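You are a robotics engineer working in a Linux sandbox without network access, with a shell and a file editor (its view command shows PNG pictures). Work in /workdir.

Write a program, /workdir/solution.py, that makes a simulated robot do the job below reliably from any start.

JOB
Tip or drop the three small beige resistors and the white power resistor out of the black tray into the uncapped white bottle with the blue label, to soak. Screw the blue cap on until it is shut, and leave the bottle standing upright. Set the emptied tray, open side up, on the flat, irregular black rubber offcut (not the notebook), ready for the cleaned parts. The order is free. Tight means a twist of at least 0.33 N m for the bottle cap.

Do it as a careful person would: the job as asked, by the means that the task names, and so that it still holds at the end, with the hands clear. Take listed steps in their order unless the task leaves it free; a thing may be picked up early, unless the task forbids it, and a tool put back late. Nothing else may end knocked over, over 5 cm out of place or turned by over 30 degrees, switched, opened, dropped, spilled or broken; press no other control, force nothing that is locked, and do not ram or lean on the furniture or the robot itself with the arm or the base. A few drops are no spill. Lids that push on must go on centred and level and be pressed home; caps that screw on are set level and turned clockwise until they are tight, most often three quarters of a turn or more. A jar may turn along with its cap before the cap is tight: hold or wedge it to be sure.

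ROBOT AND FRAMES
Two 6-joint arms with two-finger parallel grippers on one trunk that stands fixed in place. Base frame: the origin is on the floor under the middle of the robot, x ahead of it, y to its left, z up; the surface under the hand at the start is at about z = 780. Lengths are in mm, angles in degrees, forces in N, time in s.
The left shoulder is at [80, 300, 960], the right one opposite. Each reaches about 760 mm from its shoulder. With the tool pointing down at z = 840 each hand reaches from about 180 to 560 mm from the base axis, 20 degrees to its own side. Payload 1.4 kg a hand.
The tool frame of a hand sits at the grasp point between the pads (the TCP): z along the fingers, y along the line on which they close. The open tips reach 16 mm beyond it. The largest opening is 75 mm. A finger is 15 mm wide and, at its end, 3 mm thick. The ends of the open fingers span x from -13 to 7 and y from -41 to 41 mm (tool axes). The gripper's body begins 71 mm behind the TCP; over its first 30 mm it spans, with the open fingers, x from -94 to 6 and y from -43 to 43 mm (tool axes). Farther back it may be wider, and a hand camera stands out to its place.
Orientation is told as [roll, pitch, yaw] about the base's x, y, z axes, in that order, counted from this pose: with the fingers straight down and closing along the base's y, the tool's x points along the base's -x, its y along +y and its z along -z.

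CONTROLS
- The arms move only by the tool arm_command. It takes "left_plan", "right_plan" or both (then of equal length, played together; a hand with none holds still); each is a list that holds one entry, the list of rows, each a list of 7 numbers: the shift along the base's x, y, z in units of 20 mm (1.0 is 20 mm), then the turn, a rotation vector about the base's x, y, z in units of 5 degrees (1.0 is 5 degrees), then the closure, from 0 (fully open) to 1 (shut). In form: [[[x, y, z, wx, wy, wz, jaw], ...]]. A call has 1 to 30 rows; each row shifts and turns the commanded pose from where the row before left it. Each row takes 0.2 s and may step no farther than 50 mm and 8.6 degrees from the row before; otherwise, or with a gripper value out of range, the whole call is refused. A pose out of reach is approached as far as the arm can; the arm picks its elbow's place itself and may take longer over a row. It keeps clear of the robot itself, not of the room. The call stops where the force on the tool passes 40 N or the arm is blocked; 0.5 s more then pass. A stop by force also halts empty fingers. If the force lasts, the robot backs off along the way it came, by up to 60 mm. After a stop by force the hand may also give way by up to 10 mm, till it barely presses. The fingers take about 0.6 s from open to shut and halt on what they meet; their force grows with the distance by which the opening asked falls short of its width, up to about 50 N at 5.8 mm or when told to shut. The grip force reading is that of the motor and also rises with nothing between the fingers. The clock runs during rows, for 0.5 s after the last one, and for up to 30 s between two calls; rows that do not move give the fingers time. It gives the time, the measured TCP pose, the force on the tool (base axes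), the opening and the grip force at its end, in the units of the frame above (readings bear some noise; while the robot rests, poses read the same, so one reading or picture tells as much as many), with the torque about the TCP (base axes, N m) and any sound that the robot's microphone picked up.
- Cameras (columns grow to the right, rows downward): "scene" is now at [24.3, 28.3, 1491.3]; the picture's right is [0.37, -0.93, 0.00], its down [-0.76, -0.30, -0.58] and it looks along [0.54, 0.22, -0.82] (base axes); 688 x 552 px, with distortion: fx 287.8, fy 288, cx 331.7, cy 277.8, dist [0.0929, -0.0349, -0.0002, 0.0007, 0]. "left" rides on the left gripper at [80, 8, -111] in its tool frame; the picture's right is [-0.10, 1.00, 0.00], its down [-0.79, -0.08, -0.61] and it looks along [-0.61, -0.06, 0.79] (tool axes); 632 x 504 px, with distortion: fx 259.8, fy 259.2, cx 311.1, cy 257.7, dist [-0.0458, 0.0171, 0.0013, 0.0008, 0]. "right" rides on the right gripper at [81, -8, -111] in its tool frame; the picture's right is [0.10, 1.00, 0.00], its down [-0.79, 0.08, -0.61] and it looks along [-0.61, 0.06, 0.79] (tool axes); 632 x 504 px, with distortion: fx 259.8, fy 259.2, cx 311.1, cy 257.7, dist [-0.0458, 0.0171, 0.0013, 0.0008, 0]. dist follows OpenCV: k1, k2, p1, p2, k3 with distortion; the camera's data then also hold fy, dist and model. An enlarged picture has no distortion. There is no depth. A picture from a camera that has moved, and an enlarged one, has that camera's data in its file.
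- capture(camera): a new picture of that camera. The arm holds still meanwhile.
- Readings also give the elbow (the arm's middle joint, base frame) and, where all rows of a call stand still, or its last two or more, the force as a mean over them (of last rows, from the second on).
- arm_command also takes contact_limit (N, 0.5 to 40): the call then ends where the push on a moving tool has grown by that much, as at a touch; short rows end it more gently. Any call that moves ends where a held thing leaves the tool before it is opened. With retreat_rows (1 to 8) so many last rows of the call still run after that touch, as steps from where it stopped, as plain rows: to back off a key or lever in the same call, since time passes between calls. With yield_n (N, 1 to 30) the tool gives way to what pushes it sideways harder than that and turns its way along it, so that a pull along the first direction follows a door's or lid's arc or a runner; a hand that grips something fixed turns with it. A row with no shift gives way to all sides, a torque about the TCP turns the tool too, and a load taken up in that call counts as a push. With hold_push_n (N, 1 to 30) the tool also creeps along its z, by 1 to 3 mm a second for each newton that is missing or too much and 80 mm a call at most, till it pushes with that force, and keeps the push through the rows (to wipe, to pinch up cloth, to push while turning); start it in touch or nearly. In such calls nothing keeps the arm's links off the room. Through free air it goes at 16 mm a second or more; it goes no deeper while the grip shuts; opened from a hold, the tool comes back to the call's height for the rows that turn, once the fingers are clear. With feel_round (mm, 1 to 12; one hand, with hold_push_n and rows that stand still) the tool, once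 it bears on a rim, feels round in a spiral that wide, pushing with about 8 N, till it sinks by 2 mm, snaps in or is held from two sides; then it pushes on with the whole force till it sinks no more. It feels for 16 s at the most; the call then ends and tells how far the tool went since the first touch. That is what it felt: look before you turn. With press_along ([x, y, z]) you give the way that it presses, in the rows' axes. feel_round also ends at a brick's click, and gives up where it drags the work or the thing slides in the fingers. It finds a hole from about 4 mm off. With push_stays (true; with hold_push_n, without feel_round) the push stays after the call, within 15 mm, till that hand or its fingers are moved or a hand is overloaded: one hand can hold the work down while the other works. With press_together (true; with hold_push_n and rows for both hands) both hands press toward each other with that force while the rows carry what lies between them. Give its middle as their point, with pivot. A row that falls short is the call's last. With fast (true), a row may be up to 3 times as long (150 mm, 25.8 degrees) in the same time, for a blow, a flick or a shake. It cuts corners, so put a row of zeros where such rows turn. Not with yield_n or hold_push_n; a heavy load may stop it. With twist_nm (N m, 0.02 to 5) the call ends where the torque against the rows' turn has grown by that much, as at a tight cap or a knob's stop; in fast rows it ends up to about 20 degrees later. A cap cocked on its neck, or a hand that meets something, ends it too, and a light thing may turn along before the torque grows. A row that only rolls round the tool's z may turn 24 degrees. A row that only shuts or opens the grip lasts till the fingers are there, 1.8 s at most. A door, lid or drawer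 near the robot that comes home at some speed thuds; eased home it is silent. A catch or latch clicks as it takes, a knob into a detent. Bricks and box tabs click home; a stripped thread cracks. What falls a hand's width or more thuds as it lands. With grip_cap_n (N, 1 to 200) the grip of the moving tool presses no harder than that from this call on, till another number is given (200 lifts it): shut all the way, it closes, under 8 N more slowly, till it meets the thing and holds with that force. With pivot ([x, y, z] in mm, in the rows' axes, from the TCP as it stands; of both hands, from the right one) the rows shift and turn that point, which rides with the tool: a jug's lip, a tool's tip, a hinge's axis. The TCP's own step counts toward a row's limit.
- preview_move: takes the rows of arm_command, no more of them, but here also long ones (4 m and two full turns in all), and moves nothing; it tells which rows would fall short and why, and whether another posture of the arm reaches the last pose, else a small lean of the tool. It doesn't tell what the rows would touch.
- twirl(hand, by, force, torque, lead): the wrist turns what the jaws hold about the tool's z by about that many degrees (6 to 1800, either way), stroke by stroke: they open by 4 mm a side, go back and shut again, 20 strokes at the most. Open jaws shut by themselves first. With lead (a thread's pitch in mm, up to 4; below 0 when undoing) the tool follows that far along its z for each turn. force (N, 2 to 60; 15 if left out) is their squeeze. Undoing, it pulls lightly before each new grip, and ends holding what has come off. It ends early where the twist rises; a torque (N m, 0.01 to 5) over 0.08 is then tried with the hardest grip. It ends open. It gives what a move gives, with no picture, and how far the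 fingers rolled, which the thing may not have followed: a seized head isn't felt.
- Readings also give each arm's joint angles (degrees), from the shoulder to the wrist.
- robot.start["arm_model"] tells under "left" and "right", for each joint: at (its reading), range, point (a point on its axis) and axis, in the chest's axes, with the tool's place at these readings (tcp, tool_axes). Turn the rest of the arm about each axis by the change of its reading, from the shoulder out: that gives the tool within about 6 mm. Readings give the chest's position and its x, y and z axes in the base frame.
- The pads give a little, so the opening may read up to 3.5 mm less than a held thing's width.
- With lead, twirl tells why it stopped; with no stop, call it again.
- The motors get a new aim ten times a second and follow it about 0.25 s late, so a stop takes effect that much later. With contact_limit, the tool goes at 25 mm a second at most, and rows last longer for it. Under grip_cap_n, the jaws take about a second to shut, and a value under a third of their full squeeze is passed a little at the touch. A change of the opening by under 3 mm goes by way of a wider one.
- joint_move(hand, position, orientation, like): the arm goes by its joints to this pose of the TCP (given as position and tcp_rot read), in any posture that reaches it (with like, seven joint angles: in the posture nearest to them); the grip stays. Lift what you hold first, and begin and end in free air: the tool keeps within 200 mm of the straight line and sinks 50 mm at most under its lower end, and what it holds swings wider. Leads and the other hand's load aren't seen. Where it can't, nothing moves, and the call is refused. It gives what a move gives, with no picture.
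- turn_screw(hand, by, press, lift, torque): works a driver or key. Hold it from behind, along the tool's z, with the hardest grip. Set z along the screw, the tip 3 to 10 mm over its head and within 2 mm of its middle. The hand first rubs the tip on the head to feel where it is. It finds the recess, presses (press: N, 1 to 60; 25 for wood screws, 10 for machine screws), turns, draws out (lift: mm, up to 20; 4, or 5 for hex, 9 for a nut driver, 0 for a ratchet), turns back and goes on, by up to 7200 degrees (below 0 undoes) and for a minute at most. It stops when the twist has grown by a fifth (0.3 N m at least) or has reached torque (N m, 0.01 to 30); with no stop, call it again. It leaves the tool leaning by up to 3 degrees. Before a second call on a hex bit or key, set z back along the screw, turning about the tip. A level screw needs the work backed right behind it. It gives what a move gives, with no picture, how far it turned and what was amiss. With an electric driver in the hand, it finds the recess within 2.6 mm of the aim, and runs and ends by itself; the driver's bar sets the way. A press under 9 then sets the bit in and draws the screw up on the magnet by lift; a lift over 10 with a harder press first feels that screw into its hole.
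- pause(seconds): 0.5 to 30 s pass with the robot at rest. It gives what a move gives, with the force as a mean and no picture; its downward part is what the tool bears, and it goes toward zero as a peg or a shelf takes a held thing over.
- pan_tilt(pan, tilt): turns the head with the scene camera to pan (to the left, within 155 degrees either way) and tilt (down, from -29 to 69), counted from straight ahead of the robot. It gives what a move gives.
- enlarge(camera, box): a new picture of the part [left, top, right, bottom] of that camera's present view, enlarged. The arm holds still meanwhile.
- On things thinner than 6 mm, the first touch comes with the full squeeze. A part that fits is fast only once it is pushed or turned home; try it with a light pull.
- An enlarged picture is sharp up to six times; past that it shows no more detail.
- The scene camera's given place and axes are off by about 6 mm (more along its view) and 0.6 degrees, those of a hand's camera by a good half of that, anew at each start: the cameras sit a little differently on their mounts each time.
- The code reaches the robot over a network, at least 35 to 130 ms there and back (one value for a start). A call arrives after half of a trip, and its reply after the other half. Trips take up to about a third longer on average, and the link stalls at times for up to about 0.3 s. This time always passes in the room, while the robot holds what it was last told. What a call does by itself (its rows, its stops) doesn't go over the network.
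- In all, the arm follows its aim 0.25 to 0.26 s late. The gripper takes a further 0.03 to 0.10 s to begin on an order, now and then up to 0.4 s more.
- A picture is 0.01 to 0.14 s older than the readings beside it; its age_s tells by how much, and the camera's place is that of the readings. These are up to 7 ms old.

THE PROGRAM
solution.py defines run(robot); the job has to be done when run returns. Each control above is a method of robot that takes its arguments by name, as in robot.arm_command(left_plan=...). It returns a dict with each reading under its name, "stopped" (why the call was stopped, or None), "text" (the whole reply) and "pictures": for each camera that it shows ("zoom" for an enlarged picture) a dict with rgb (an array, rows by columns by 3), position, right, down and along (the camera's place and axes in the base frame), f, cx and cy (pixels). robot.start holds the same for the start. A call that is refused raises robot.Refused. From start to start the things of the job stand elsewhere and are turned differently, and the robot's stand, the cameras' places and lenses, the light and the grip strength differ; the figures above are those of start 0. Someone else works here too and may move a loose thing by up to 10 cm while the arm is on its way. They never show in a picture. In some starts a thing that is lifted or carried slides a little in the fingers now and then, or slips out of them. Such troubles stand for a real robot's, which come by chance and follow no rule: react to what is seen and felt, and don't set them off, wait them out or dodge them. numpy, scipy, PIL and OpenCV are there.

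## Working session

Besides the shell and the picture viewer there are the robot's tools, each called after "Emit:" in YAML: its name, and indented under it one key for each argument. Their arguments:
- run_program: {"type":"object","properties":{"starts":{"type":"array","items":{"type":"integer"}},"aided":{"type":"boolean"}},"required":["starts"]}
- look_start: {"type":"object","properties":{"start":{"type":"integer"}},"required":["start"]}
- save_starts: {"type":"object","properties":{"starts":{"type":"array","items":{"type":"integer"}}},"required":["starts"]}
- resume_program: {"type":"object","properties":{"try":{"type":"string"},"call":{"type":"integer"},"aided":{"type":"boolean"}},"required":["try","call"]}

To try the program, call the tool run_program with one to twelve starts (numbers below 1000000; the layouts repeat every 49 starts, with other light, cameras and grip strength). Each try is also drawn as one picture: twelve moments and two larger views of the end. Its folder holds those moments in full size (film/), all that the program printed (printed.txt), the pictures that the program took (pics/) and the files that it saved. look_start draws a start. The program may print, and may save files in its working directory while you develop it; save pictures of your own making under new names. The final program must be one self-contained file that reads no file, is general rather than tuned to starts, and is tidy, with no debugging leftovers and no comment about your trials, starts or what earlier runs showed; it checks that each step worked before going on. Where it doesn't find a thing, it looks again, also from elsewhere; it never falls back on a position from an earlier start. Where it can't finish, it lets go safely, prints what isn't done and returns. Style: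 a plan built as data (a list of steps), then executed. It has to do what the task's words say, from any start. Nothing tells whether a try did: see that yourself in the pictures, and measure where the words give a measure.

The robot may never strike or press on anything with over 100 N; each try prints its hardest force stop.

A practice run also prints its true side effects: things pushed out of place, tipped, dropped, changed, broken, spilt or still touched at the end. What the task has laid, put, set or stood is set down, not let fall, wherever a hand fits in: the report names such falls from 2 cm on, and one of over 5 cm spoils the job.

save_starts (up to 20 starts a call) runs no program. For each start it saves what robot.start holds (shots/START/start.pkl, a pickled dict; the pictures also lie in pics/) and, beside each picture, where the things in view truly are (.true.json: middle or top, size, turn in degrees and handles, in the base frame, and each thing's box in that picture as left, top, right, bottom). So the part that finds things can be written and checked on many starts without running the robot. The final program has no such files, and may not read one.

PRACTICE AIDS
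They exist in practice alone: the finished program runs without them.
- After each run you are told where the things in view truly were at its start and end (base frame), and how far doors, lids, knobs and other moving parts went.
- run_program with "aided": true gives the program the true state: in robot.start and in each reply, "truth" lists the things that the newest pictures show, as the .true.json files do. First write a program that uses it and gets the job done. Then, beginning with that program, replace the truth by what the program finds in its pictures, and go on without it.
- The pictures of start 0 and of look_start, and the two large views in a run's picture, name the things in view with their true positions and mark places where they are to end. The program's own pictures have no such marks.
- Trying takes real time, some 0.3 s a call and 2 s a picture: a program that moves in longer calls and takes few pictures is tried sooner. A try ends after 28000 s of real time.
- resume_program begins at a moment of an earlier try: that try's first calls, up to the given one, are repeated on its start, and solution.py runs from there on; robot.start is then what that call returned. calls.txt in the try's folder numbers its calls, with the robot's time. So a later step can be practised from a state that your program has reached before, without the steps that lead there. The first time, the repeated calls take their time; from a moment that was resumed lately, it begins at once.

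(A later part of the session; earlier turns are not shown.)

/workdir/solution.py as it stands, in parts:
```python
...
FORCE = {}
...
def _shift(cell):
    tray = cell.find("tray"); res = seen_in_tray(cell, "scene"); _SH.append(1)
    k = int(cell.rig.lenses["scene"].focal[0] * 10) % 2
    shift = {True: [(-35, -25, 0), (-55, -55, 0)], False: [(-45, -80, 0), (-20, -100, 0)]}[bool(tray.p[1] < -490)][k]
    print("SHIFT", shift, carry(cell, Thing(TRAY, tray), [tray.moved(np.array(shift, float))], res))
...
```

View /workdir/v/a.png

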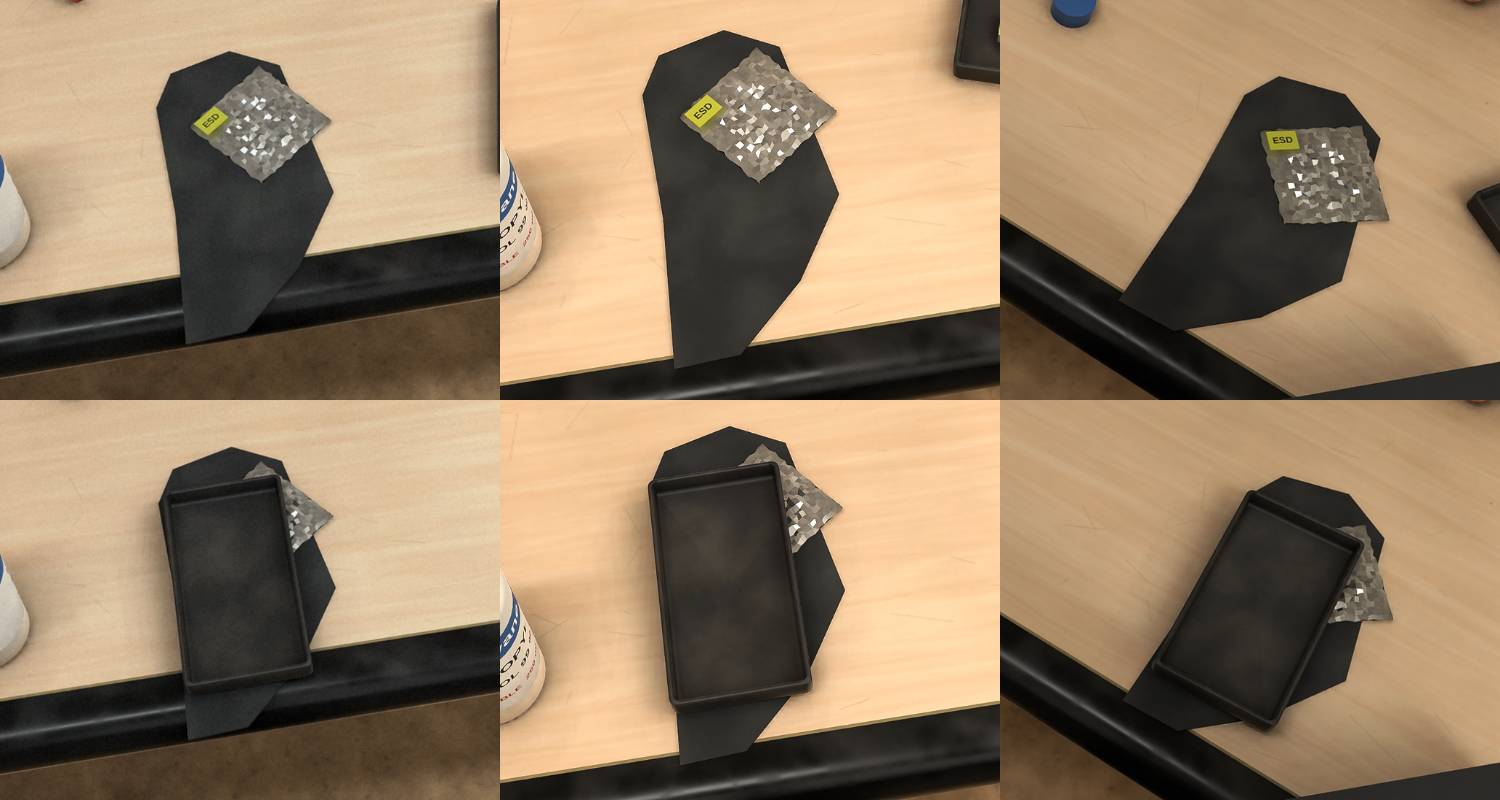

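View /workdir/runs/025_start262/film.png

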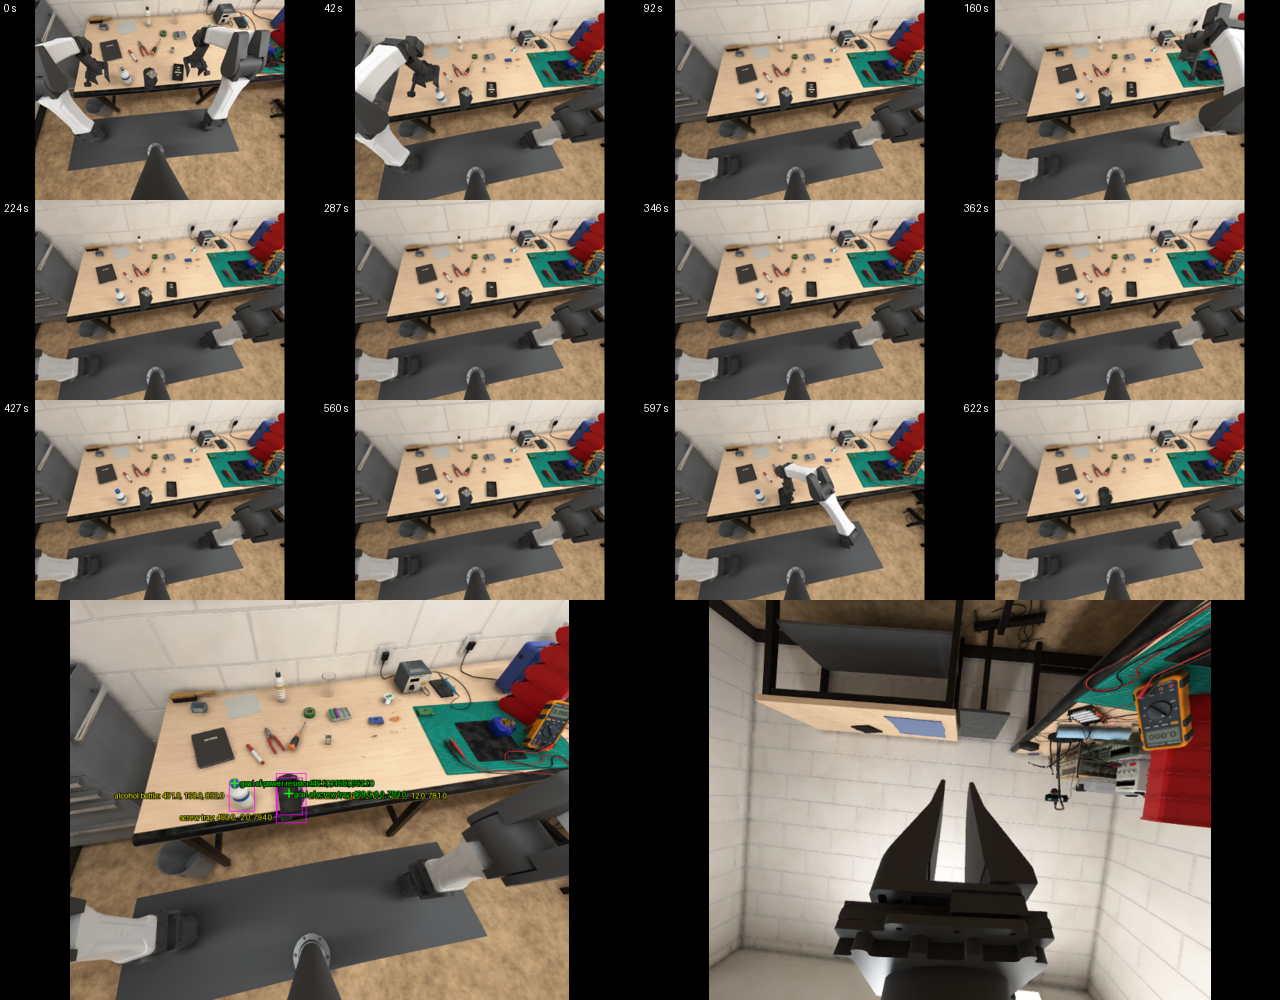

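```bash
cd /workdir && python strip.py solution.py && python lint.py solution.py && python -m py_compile solution.py && grep -c "FORCE\|_shift(" solution.py; md5sum solution.py; cp -r src old/src_final1; cp solution.py old/solution_final1.py; tail -82 solution.py
```

```text
2094 lines; longest 120 ; over 120: 0
unused def run 2071
unused local edges eye 615
undefined set()
0
2f7e5274dbfa385e088660a4a61de931  solution.py

def tray_is_on_offcut(cell):
    tray, seat = cell.find("tray"), cell.find("offcut") @ TRAY_SEAT
    return apart(tray.p, seat.p) < 13 and abs(wrap(tray.yaw - seat.yaw, 180)) < 10


# ---------------------------------------------------------------- the plan

Step = namedtuple("Step", "aim act is_done tries needs steps_back", defaults=[None, 0])


def survey(cell):
    if cell.bench is None:
        cell.map_bench()
    for name, arm in cell.arms.items():
        if not arm.errors.samples:
            cell.calibrate(name)
    for name in cell.shapes:
        cell.find(name)


def is_surveyed(cell):
    return cell.places.keys() == cell.shapes.keys()


PLAN = [
    Step("find the things and calibrate the hands", survey, is_surveyed, tries=3),
    Step("drop the resistors into the bottle", soak_next_resistor, resistors_are_soaking, tries=18, needs=is_surveyed),
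    Step("lay the cap on the bottle", lay_cap_on, cap_is_on, tries=5, needs=resistors_are_soaking),
    Step("screw the cap tight", tighten_cap, cap_is_tight, tries=4, needs=cap_is_on, steps_back=1),
    Step("set the tray on the offcut", set_tray_on_offcut, tray_is_on_offcut, tries=6, needs=resistors_are_soaking),
    Step("leave the bottle upright where it stood", bring_bottle_back, bottle_is_back, tries=4, needs=is_surveyed),
]
TROUBLES = (Failed, ValueError, cv2.error)  # the latter two come from pictures that show nothing of use


def make_safe(cell):
    """Sets down what the hands hold and draws them back, the upper hand first."""
    for arm in sorted(cell.arms.values(), key=lambda each: -each.pose().p[2]):
        for _ in range(3):
            try:
                empty_hand(cell, arm)
                cell.park(arm)
                break
            except TROUBLES as why:
                print(f"While drawing back: {why}.")


def report(cell, given_up):
    undone = [step.aim for step in given_up]
    if cell.soaking < RESISTOR_COUNT:
        undone.append(f"only {cell.soaking} of the {RESISTOR_COUNT} resistors were seen to go into the bottle")
    if undone:
        print("Not done: " + "; ".join(undone) + ".")
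    else:
        print(f"Done. Both hands felt a twist of at least {cell.cap_twist:.2f} N m on the cap.")


def run(robot):
    """Checks and acts in turn till a step is seen to be done; one that is given up takes those along that need it."""
    cell, tries_left, given_up, at = Cell(robot), [step.tries for step in PLAN], [], 0
    while at < len(PLAN):
        step, steps_back = PLAN[at], 0
        if tries_left[at] < 0 or any(step.needs is each.is_done for each in given_up):
            given_up.append(step)
            at += 1
            continue
        try:
            if step.is_done(cell):
                at += 1
                continue
            if tries_left[at]:
                step.act(cell)
                cell.setbacks = 0
        except TROUBLES as why:
            print(f"Trying to {step.aim}: {why}.")
            make_safe(cell)
            cell.setbacks += 1
            steps_back = step.steps_back
        tries_left[at] -= 1
        at -= steps_back
    report(cell, given_up)
```

Emit:
run_program:
  starts: [294,295,313,331]

```text
start 294: the program ran to its end; ended at 736 s after 570 calls; force stops 0; side effects: none; picture: runs/028_start294/film.png
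truly, at the start (base frame, mm): small resistor middle [558.0, -128.0, 788.0], turned 69.0 degrees; alcohol bottle middle [513.0, 228.0, 852.0], turned -81.0 degrees; small resistor middle [535.0, -119.0, 788.0], turned 69.0 degrees; small resistor middle [488.0, -101.0, 788.0], turned 69.0 degrees; power resistor middle [511.0, -110.0, 789.0], turned 69.0 degrees; screw tray middle [516.0, -112.0, 788.0], turned 69.0 degrees; antistatic rubber offcut middle [455.0, 73.0, 781.0], turned -90.0 degrees; bottle cap middle [520.0, 160.0, 787.0], turned -90.0 degrees; empty antistatic bag middle [500.0, 59.0, 784.0], turned -52.0 degrees; marker pen middle [695.0, 205.0, 789.0], turned 28.0 degrees; nine volt battery middle [710.0, -135.0, 804.0], turned -102.0 degrees; notebook middle [770.0, 395.0, 786.0], turned -77.0 degrees; glass fuse middle [680.0, -600.0, 783.0], turned -20.0 degrees; pliers middle [773.0, 113.0, 788.0], turned 18.0 degrees
truly, at the end (base frame, mm): alcohol bottle middle [491.0, 246.0, 852.0], turned -82.0 degrees; screw tray middle [447.0, 83.0, 794.0], turned 89.0 degrees; antistatic rubber offcut middle [455.0, 73.0, 781.0], turned -90.0 degrees
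truly, parts that move: spray button slides from 0 (shut) to 6 (open) mm: -0 at the start, -0 to -0 on the way, -0 at the end
Done. Both hands felt a twist of at least 0.53 N m on the cap.

start 295: the program ran to its end; ended at 676 s after 542 calls; force stops 0; side effects: none; picture: runs/028_start295/film.png
truly, at the start (base frame, mm): small resistor middle [423.0, -436.0, 788.0], turned 70.0 degrees; alcohol bottle middle [584.0, 4.0, 852.0], turned -153.0 degrees; small resistor middle [400.0, -428.0, 788.0], turned 70.0 degrees; small resistor middle [353.0, -410.0, 788.0], turned 70.0 degrees; power resistor middle [376.0, -419.0, 789.0], turned 70.0 degrees; screw tray middle [381.0, -421.0, 788.0], turned 70.0 degrees; antistatic rubber offcut middle [420.0, -223.0, 781.0], turned -135.0 degrees; blackened fuse middle [191.0, -757.0, 783.0], turned -35.0 degrees; glass fuse middle [127.0, -834.0, 783.0], turned -65.0 degrees; circuit board middle [233.0, -856.0, 787.0], turned -141.0 degrees; lithium cell middle [418.0, -783.0, 794.0], turned -131.0 degrees; cell tray middle [410.0, -792.0, 788.0], turned -131.0 degrees; nine volt battery middle [453.0, -551.0, 804.0], turned -147.0 degrees; lithium cell middle [435.0, -764.0, 794.0], turned -131.0 degrees; cross screwdriver middle [595.0, -508.0, 795.0], turned -73.0 degrees
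truly, at the end (base frame, mm): alcohol bottle middle [565.0, -2.0, 852.0], turned -153.0 degrees; screw tray middle [418.0, -210.0, 794.0], turned 44.0 degrees; antistatic rubber offcut middle [420.0, -223.0, 781.0], turned -135.0 degrees
truly, parts that move: spray button slides from 0 (shut) to 6 (open) mm: -0 at the start, -0 to -0 on the way, -0 at the end
Done. Both hands felt a twist of at least 0.49 N m on the cap.

start 313: the program ran to its end; ended at 682 s after 545 calls; force stops 0; side effects: none; picture: runs/028_start313/film.png
truly, at the start (base frame, mm): small resistor middle [247.0, -354.0, 788.0], turned -114.0 degrees; alcohol bottle middle [571.0, -42.0, 852.0], turned 36.0 degrees; small resistor middle [270.0, -364.0, 788.0], turned -114.0 degrees; small resistor middle [315.0, -385.0, 788.0], turned -114.0 degrees; power resistor middle [292.0, -375.0, 789.0], turned -114.0 degrees; screw tray middle [288.0, -373.0, 788.0], turned -114.0 degrees; antistatic rubber offcut middle [430.0, -284.0, 781.0], turned -135.0 degrees; empty antistatic bag middle [452.0, -326.0, 784.0], turned -97.0 degrees; bottle cap middle [552.0, -255.0, 787.0], turned -135.0 degrees; marker pen middle [693.0, -361.0, 789.0], turned -17.0 degrees; cross screwdriver middle [605.0, -569.0, 795.0], turned -73.0 degrees
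truly, at the end (base frame, mm): small resistor middle [568.0, -55.0, 788.0], turned -97.0 degrees; alcohol bottle middle [561.0, -62.0, 852.0], turned 31.0 degrees; small resistor middle [559.0, -74.0, 793.0], turned -143.0 degrees; small resistor middle [572.0, -77.0, 788.0], turned -147.0 degrees; power resistor middle [549.0, -57.0, 813.0], turned 159.0 degrees; screw tray middle [429.0, -271.0, 794.0], turned -135.0 degrees; antistatic rubber offcut middle [430.0, -284.0, 781.0], turned -135.0 degrees
Done. Both hands felt a twist of at least 0.43 N m on the cap.

start 331: the program ran to its end; ended at 593 s after 461 calls; force stops 0; side effects: none; picture: runs/028_start331/film.png
truly, at the start (base frame, mm): small resistor middle [480.0, -123.0, 788.0], turned 153.0 degrees; alcohol bottle middle [382.0, 211.0, 852.0], turned 95.0 degrees; small resistor middle [469.0, -145.0, 788.0], turned 153.0 degrees; small resistor middle [446.0, -190.0, 788.0], turned 153.0 degrees; power resistor middle [458.0, -167.0, 789.0], turned 153.0 degrees; screw tray middle [460.0, -163.0, 788.0], turned 153.0 degrees; antistatic rubber offcut middle [405.0, 14.0, 781.0], turned -90.0 degrees; bottle cap middle [470.0, 160.0, 787.0], turned -90.0 degrees; nine volt battery middle [660.0, -194.0, 804.0], turned -102.0 degrees; marker pen middle [645.0, 146.0, 789.0], turned 28.0 degrees; empty antistatic bag middle [450.0, 0.0, 784.0], turned -52.0 degrees; notebook middle [720.0, 336.0, 786.0], turned -77.0 degrees; glass fuse middle [630.0, -600.0, 783.0], turned -20.0 degrees; lithium cell middle [797.0, -333.0, 794.0], turned -86.0 degrees; cross screwdriver middle [730.0, -64.0, 795.0], turned -28.0 degrees; circuit board middle [720.0, -540.0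, 787.0], turned -96.0 degrees
truly, at the end (base frame, mm): alcohol bottle middle [384.0, 213.0, 852.0], turned 94.0 degrees; screw tray middle [396.0, 25.0, 794.0], turned 89.0 degrees; antistatic rubber offcut middle [405.0, 14.0, 781.0], turned -90.0 degrees
truly, parts that move: spray button slides from 0 (shut) to 6 (open) mm: -0 at the start, -0 to -0 on the way, -0 at the end
Done. Both hands felt a twist of at least 0.49 N m on the cap.
```

Emit:
run_program:
  starts: [39,40,41,42,43,44,45,46,47,48]

```text
start 39: the program ran to its end; ended at 598 s after 483 calls; force stops 0; side effects: none; picture: runs/029_start39/film.png
truly, at the start (base frame, mm): small resistor middle [486.0, -53.0, 788.0], turned 173.0 degrees; alcohol bottle middle [459.0, 235.0, 852.0], turned -48.0 degrees; small resistor middle [483.0, -78.0, 788.0], turned 173.0 degrees; small resistor middle [477.0, -128.0, 788.0], turned 173.0 degrees; power resistor middle [480.0, -103.0, 789.0], turned 173.0 degrees; screw tray middle [481.0, -98.0, 788.0], turned 173.0 degrees; antistatic rubber offcut middle [505.0, 116.0, 781.0], turned -90.0 degrees; bottle cap middle [570.0, 260.0, 787.0], turned -90.0 degrees; empty antistatic bag middle [550.0, 102.0, 784.0], turned -52.0 degrees; blackened fuse middle [720.0, -400.0, 783.0], turned 10.0 degrees; nine volt battery middle [760.0, -92.0, 804.0], turned -102.0 degrees
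truly, at the end (base frame, mm): alcohol bottle middle [460.0, 234.0, 852.0], turned -49.0 degrees; screw tray middle [496.0, 128.0, 793.0], turned -90.0 degrees; antistatic rubber offcut middle [505.0, 116.0, 781.0], turned -90.0 degrees
Done. Both hands felt a twist of at least 0.43 N m on the cap.

start 40: the program ran to its end; ended at 703 s after 523 calls; force stops 0; side effects: none; picture: runs/029_start40/film.png
truly, at the start (base frame, mm): small resistor middle [355.0, -480.0, 788.0], turned 19.0 degrees; alcohol bottle middle [498.0, -31.0, 852.0], turned 15.0 degrees; small resistor middle [347.0, -457.0, 788.0], turned 19.0 degrees; small resistor middle [330.0, -409.0, 788.0], turned 19.0 degrees; power resistor middle [338.0, -433.0, 789.0], turned 19.0 degrees; screw tray middle [340.0, -438.0, 788.0], turned 19.0 degrees; antistatic rubber offcut middle [406.0, -237.0, 781.0], turned -135.0 degrees; empty antistatic bag middle [428.0, -279.0, 784.0], turned -97.0 degrees; bottle cap middle [552.0, -184.0, 787.0], turned -135.0 degrees; nine volt battery middle [439.0, -565.0, 804.0], turned -147.0 degrees; marker pen middle [669.0, -314.0, 789.0], turned -17.0 degrees; cross screwdriver middle [581.0, -523.0, 795.0], turned -73.0 degrees
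truly, at the end (base frame, mm): small resistor middle [501.0, -65.0, 788.0], turned -152.0 degrees; alcohol bottle middle [500.0, -54.0, 852.0], turned 13.0 degrees; small resistor middle [508.0, -47.0, 793.0], turned -121.0 degrees; small resistor middle [509.0, -71.0, 788.0], turned -150.0 degrees; power resistor middle [487.0, -48.0, 814.0], turned 151.0 degrees; screw tray middle [405.0, -223.0, 793.0], turned 45.0 degrees; antistatic rubber offcut middle [406.0, -237.0, 781.0], turned -135.0 degrees; glass fuse middle [127.0, -834.0, 783.0], turned -65.0 degrees; black test probe middle [-115.0, -865.0, 790.0], turned -132.0 degrees; circuit board middle [233.0, -856.0, 787.0], turned -141.0 degrees; red test probe middle [-135.0, -885.0, 790.0], turned -132.0 degrees
truly, parts that move: spray button slides from 0 (shut) to 6 (open) mm: -0 at the start, -0 to -0 on the way, -0 at the end
Done. Both hands felt a twist of at least 0.52 N m on the cap.

start 41: the program ran to its end; ended at 674 s after 514 calls; force stops 0; side effects: none; picture: runs/029_start41/film.png
truly, at the start (base frame, mm): small resistor middle [443.0, -181.0, 788.0], turned -3.0 degrees; alcohol bottle middle [451.0, 262.0, 852.0], turned -105.0 degrees; small resistor middle [444.0, -156.0, 788.0], turned -3.0 degrees; small resistor middle [447.0, -106.0, 788.0], turned -3.0 degrees; power resistor middle [445.0, -131.0, 789.0], turned -3.0 degrees; screw tray middle [445.0, -136.0, 788.0], turned -3.0 degrees; antistatic rubber offcut middle [455.0, 33.0, 781.0], turned -90.0 degrees; bottle cap middle [520.0, 210.0, 787.0], turned -90.0 degrees; blackened fuse middle [670.0, -450.0, 783.0], turned 10.0 degrees; nine volt battery middle [710.0, -175.0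, 804.0], turned -102.0 degrees; empty antistatic bag middle [500.0, 19.0, 784.0], turned -52.0 degrees; glass fuse middle [680.0, -550.0, 783.0], turned -20.0 degrees; marker pen middle [695.0, 165.0, 789.0], turned 28.0 degrees; circuit board middle [770.0, -490.0, 787.0], turned -96.0 degrees
truly, at the end (base frame, mm): alcohol bottle middle [426.0, 276.0, 852.0], turned -105.0 degrees; screw tray middle [448.0, 50.0, 793.0], turned -90.0 degrees; antistatic rubber offcut middle [455.0, 33.0, 781.0], turned -90.0 degrees
truly, parts that move: spray button slides from 0 (shut) to 6 (open) mm: -0 at the start, -0 to -0 on the way, -0 at the end
Done. Both hands felt a twist of at least 0.50 N m on the cap.

start 42: the program ran to its end; ended at 699 s after 514 calls; force stops 0; side effects: none; picture: runs/029_start42/film.png
truly, at the start (base frame, mm): small resistor middle [458.0, -224.0, 788.0], turned -41.0 degrees; alcohol bottle middle [496.0, 124.0, 852.0], turned 76.0 degrees; small resistor middle [475.0, -205.0, 788.0], turned -41.0 degrees; small resistor middle [508.0, -167.0, 788.0], turned -41.0 degrees; power resistor middle [491.0, -186.0, 789.0], turned -41.0 degrees; screw tray middle [488.0, -190.0, 788.0], turned -41.0 degrees; antistatic rubber offcut middle [505.0, -13.0, 781.0], turned -90.0 degrees; bottle cap middle [570.0, 160.0, 787.0], turned -90.0 degrees; empty antistatic bag middle [550.0, -27.0, 784.0], turned -52.0 degrees; nine volt battery middle [760.0, -221.0, 804.0], turned -102.0 degrees; marker pen middle [745.0, 119.0, 789.0], turned 28.0 degrees; notebook middle [820.0, 309.0, 786.0], turned -77.0 degrees
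truly, at the end (base frame, mm): alcohol bottle middle [461.0, 128.0, 852.0], turned 75.0 degrees; screw tray middle [496.0, -4.0, 794.0], turned -91.0 degrees; antistatic rubber offcut middle [505.0, -13.0, 781.0], turned -90.0 degrees
Done. Both hands felt a twist of at least 0.46 N m on the cap.

start 43: the program ran to its end; ended at 611 s after 465 calls; force stops 0; side effects: none; picture: runs/029_start43/film.png
truly, at the start (base frame, mm): small resistor middle [486.0, -163.0, 788.0], turned 109.0 degrees; alcohol bottle middle [359.0, 259.0, 852.0], turned -74.0 degrees; small resistor middle [462.0, -172.0, 788.0], turned 109.0 degrees; small resistor middle [415.0, -188.0, 788.0], turned 109.0 degrees; power resistor middle [438.0, -180.0, 789.0], turned 109.0 degrees; screw tray middle [443.0, -178.0, 788.0], turned 109.0 degrees; antistatic rubber offcut middle [359.0, 38.0, 781.0], turned -90.0 degrees; bottle cap middle [470.0, 260.0, 787.0], turned -90.0 degrees; marker pen middle [599.0, 170.0, 789.0], turned 28.0 degrees; blackened fuse middle [620.0, -400.0, 783.0], turned 10.0 degrees; nine volt battery middle [614.0, -170.0, 804.0], turned -102.0 degrees; empty antistatic bag middle [404.0, 24.0, 784.0], turned -52.0 degrees; notebook middle [674.0, 360.0, 786.0], turned -77.0 degrees; circuit board middle [720.0, -440.0, 787.0], turned -96.0 degrees; pliers middle [677.0, 78.0, 788.0], turned 18.0 degrees; cross screwdriver middle [684.0, -40.0, 795.0], turned -28.0 degrees
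truly, at the end (base frame, mm): alcohol bottle middle [359.0, 261.0, 852.0], turned -75.0 degrees; screw tray middle [349.0, 52.0, 793.0], turned 90.0 degrees; antistatic rubber offcut middle [359.0, 38.0, 781.0], turned -90.0 degrees
truly, parts that move: spray button slides from 0 (shut) to 6 (open) mm: -0 at the start, -0 to -0 on the way, -0 at the end
Done. Both hands felt a twist of at least 0.44 N m on the cap.

start 44: the program ran to its end; ended at 25 s after 36 calls; force stops 0; side effects: none; picture: runs/029_start44/film.png
truly, at the start (base frame, mm): alcohol bottle middle [423.0, -49.0, 852.0], turned 163.0 degrees; antistatic rubber offcut middle [277.0, -295.0, 781.0], turned -135.0 degrees; empty antistatic bag middle [299.0, -337.0, 784.0], turned -97.0 degrees; marker pen middle [540.0, -372.0, 789.0], turned -17.0 degrees; nine volt battery middle [310.0, -623.0, 804.0], turned -147.0 degrees; bottle cap middle [516.0, -148.0, 787.0], turned -135.0 degrees; cross screwdriver middle [452.0, -581.0, 795.0], turned -73.0 degrees; pliers middle [531.0, -492.0, 788.0], turned -27.0 degrees; blackened fuse middle [156.0, -721.0, 783.0], turned -35.0 degrees; lithium cell middle [399.0, -728.0, 794.0], turned -131.0 degrees
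truly, at the end (base frame, mm): alcohol bottle middle [423.0, -49.0, 852.0], turned 163.0 degrees; antistatic rubber offcut middle [277.0, -295.0, 781.0], turned -135.0 degrees; empty antistatic bag middle [299.0, -337.0, 784.0], turned -97.0 degrees; marker pen middle [540.0, -372.0, 789.0], turned -17.0 degrees; nine volt battery middle [310.0, -623.0, 804.0], turned -147.0 degrees; bottle cap middle [516.0, -148.0, 787.0], turned -135.0 degrees; cross screwdriver middle [452.0, -581.0, 795.0], turned -73.0 degrees; pliers middle [531.0, -492.0, 788.0], turned -27.0 degrees; blackened fuse middle [156.0, -721.0, 783.0], turned -35.0 degrees; lithium cell middle [399.0, -728.0, 794.0], turned -131.0 degrees
Trying to find the things and calibrate the hands: the left hand was stopped: it fell short.
While drawing back: the right hand was stopped: it fell short.
While drawing back: the right hand was stopped: it fell short.
While drawing back: the right hand was stopped: it fell short.
While drawing back: the left hand was stopped: it fell short.
While drawing back: the left hand was stopped: it fell short.
While drawing back: the left hand was stopped: it fell short.
Trying to find the things and calibrate the hands: the left hand was stopped: it fell short.
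While drawing back: the right hand was stopped: it fell short.
While drawing back: the right hand was stopped: it fell short.
While drawing back: the right hand was stopped: it fell short.
While drawing back: the left hand was stopped: it fell short.
While drawing back: the left hand was stopped: it fell short.
While drawing back: the left hand was stopped: it fell short.
Trying to find the things and calibrate the hands: the left hand was stopped: it fell short.
While drawing back: the right hand was stopped: it fell short.
While drawing back: the right hand was stopped: it fell short.
While drawing back: the right hand was stopped: it fell short.
While drawing back: the left hand was stopped: it fell short.
While drawing back: the left hand was stopped: it fell short.
While drawing back: the left hand was stopped: it fell short.
Not done: find the things and calibrate the hands; drop the resistors into the bottle; lay the cap on the bottle; screw the cap tight; set the tray on the offcut; leave the bottle upright where it stood; only 0 of the 4 resistors were seen to go into the bottle.

start 45: the program ran to its end; ended at 675 s after 529 calls; force stops 0; side effects: none; picture: runs/029_start45/film.png
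truly, at the start (base frame, mm): small resistor middle [506.0, -178.0, 788.0], turned -151.0 degrees; alcohol bottle middle [531.0, 275.0, 852.0], turned 5.0 degrees; small resistor middle [518.0, -200.0, 788.0], turned -151.0 degrees; small resistor middle [543.0, -243.0, 788.0], turned -151.0 degrees; power resistor middle [530.0, -221.0, 789.0], turned -151.0 degrees; screw tray middle [528.0, -217.0, 788.0], turned -151.0 degrees; antistatic rubber offcut middle [555.0, -24.0, 781.0], turned -90.0 degrees; bottle cap middle [620.0, 110.0, 787.0], turned -90.0 degrees; empty antistatic bag middle [600.0, -38.0, 784.0], turned -52.0 degrees; nine volt battery middle [810.0, -232.0, 804.0], turned -102.0 degrees
truly, at the end (base frame, mm): alcohol bottle middle [517.0, 256.0, 852.0], turned -1.0 degrees; screw tray middle [547.0, -9.0, 793.0], turned -88.0 degrees; antistatic rubber offcut middle [555.0, -24.0, 781.0], turned -90.0 degrees
Done. Both hands felt a twist of at least 0.47 N m on the cap.

start 46: the program ran to its end; ended at 632 s after 495 calls; force stops 0; side effects: none; picture: runs/029_start46/film.png
truly, at the start (base frame, mm): small resistor middle [449.0, -190.0, 788.0], turned 91.0 degrees; alcohol bottle middle [462.0, 136.0, 852.0], turned 68.0 degrees; small resistor middle [424.0, -190.0, 788.0], turned 91.0 degrees; small resistor middle [374.0, -192.0, 788.0], turned 91.0 degrees; power resistor middle [399.0, -191.0, 789.0], turned 91.0 degrees; screw tray middle [404.0, -191.0, 788.0], turned 91.0 degrees; antistatic rubber offcut middle [455.0, -57.0, 781.0], turned -90.0 degrees; bottle cap middle [520.0, 210.0, 787.0], turned -90.0 degrees; empty antistatic bag middle [500.0, -71.0, 784.0], turned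 -52.0 degrees; nine volt battery middle [710.0, -265.0, 804.0], turned -102.0 degrees; marker pen middle [695.0, 75.0, 789.0], turned 28.0 degrees; notebook middle [770.0, 265.0, 786.0], turned -77.0 degrees; glass fuse middle [680.0, -550.0, 783.0], turned -20.0 degrees; cross screwdriver middle [780.0, -135.0, 795.0], turned -28.0 degrees; circuit board middle [770.0, -490.0, 787.0], turned -96.0 degrees
truly, at the end (base frame, mm): alcohol bottle middle [459.0, 140.0, 852.0], turned 67.0 degrees; screw tray middle [445.0, -47.0, 794.0], turned 88.0 degrees; antistatic rubber offcut middle [455.0, -57.0, 781.0], turned -90.0 degrees
truly, parts that move: spray button slides from 0 (shut) to 6 (open) mm: -0 at the start, -0 to -0 on the way, -0 at the end
Trying to drop the resistors into the bottle: the small resistor is no longer seen where it was.
Done. Both hands felt a twist of at least 0.50 N m on the cap.

start 47: the program ran to its end; ended at 774 s after 598 calls; force stops 0; side effects: none; picture: runs/029_start47/film.png
truly, at the start (base frame, mm): small resistor middle [557.0, -14.0, 788.0], turned 155.0 degrees; alcohol bottle middle [526.0, 291.0, 852.0], turned -31.0 degrees; small resistor middle [546.0, -37.0, 788.0], turned 155.0 degrees; small resistor middle [525.0, -82.0, 788.0], turned 155.0 degrees; power resistor middle [536.0, -60.0, 789.0], turned 155.0 degrees; screw tray middle [538.0, -55.0, 788.0], turned 155.0 degrees; antistatic rubber offcut middle [505.0, 109.0, 781.0], turned -90.0 degrees; bottle cap middle [570.0, 210.0, 787.0], turned -90.0 degrees; empty antistatic bag middle [550.0, 95.0, 784.0], turned -52.0 degrees; marker pen middle [745.0, 241.0, 789.0], turned 28.0 degrees; nine volt battery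 middle [760.0, -99.0, 804.0], turned -102.0 degrees
truly, at the end (base frame, mm): alcohol bottle middle [508.0, 278.0, 852.0], turned -31.0 degrees; screw tray middle [495.0, 123.0, 793.0], turned 94.0 degrees; antistatic rubber offcut middle [505.0, 109.0, 781.0], turned -90.0 degrees
Done. Both hands felt a twist of at least 0.47 N m on the cap.

start 48: the program ran to its end; ended at 612 s after 450 calls; force stops 0; side effects: none; picture: runs/029_start48/film.png
truly, at the start (base frame, mm): small resistor middle [473.0, -37.0, 788.0], turned -131.0 degrees; alcohol bottle middle [354.0, 265.0, 852.0], turned -107.0 degrees; small resistor middle [492.0, -53.0, 788.0], turned -131.0 degrees; small resistor middle [530.0, -86.0, 788.0], turned -131.0 degrees; power resistor middle [511.0, -69.0, 789.0], turned -131.0 degrees; screw tray middle [507.0, -66.0, 788.0], turned -131.0 degrees; antistatic rubber offcut middle [405.0, 144.0, 781.0], turned -90.0 degrees; bottle cap middle [470.0, 260.0, 787.0], turned -90.0 degrees; empty antistatic bag middle [450.0, 130.0, 784.0], turned -52.0 degrees; marker pen middle [645.0, 276.0, 789.0], turned 28.0 degrees; pliers middle [723.0, 184.0, 788.0], turned 18.0 degrees; nine volt battery middle [660.0, -64.0, 804.0], turned -102.0 degrees; circuit board middle [720.0, -440.0, 787.0], turned -96.0 degrees; notebook middle [720.0, 466.0, 786.0], turned -77.0 degrees; cross screwdriver middle [730.0, 66.0, 795.0], turned -28.0 degrees; lithium cell middle [799.0, -258.0, 794.0], turned -86.0 degrees
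truly, at the end (base frame, mm): alcohol bottle middle [353.0, 266.0, 852.0], turned -107.0 degrees; screw tray middle [398.0, 157.0, 793.0], turned -90.0 degrees; antistatic rubber offcut middle [405.0, 144.0, 781.0], turned -90.0 degrees
truly, parts that move: spray button slides from 0 (shut) to 6 (open) mm: -0 at the start, -0 to -0 on the way, -0 at the end
Done. Both hands felt a twist of at least 0.46 N m on the cap.
```

```bash
cd /workdir && ls runs | tail -20 && cat runs/029_start44/calls.txt | head -60 && cat runs/029_start44/printed.txt
```

```text
027_start265
027_start314
027_start363
027_start366
027_start412
027_start415
028_start294
028_start295
028_start313
028_start331
029_start39
029_start40
029_start41
029_start42
029_start43
029_start44
029_start45
029_start46
029_start47
029_start48
1 1.4 s pan_tilt
2 2.8 s pause
3 2.8 s capture
4 2.9 s enlarge
5 3.0 s enlarge
6 3.8 s arm_command
7 4.6 s arm_command
8 5.3 s arm_command
9 6.1 s arm_command
10 6.9 s arm_command
11 7.7 s arm_command
12 8.5 s arm_command
13 9.5 s pan_tilt
14 10.9 s pause
15 10.9 s capture
16 11.0 s enlarge
17 11.1 s enlarge
18 11.9 s arm_command
19 12.7 s arm_command
20 13.4 s arm_command
21 14.2 s arm_command
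22 15.0 s arm_command
23 15.8 s arm_command
24 16.6 s arm_command
25 17.6 s pan_tilt
26 19.0 s pause
27 19.0 s capture
28 19.1 s enlarge
29 19.2 s enlarge
30 20.0 s arm_command
31 20.8 s arm_command
32 21.5 s arm_command
33 22.3 s arm_command
34 23.1 s arm_command
35 23.9 s arm_command
36 24.7 s arm_command
Trying to find the things and calibrate the hands: the left hand was stopped: it fell short.
While drawing back: the right hand was stopped: it fell short.
While drawing back: the right hand was stopped: it fell short.
While drawing back: the right hand was stopped: it fell short.
While drawing back: the left hand was stopped: it fell short.
While drawing back: the left hand was stopped: it fell short.
While drawing back: the left hand was stopped: it fell short.
Trying to find the things and calibrate the hands: the left hand was stopped: it fell short.
While drawing back: the right hand was stopped: it fell short.
While drawing back: the right hand was stopped: it fell short.
While drawing back: the right hand was stopped: it fell short.
While drawing back: the left hand was stopped: it fell short.
While drawing back: the left hand was stopped: it fell short.
While drawing back: the left hand was stopped: it fell short.
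Trying to find the things and calibrate the hands: the left hand was stopped: it fell short.
While drawing back: the right hand was stopped: it fell short.
While drawing back: the right hand was stopped: it fell short.
While drawing back: the right hand was stopped: it fell short.
While drawing back: the left hand was stopped: it fell short.
While drawing back: the left hand was stopped: it fell short.
While drawing back: the left hand was stopped: it fell short.
Not done: find the things and calibrate the hands; drop the resistors into the bottle; lay the cap on the bottle; screw the cap tight; set the tray on the offcut; leave the bottle upright where it stood; only 0 of the 4 resistors were seen to go into the bottle.
```

Emit:
save_starts:
  starts: [44,93]

```text
shots/44: start.pkl, pics/000_scene.true.json, pics/000_right.true.json, pics/000_left.true.json
shots/93: start.pkl, pics/000_scene.true.json, pics/000_right.true.json, pics/000_left.true.json
```

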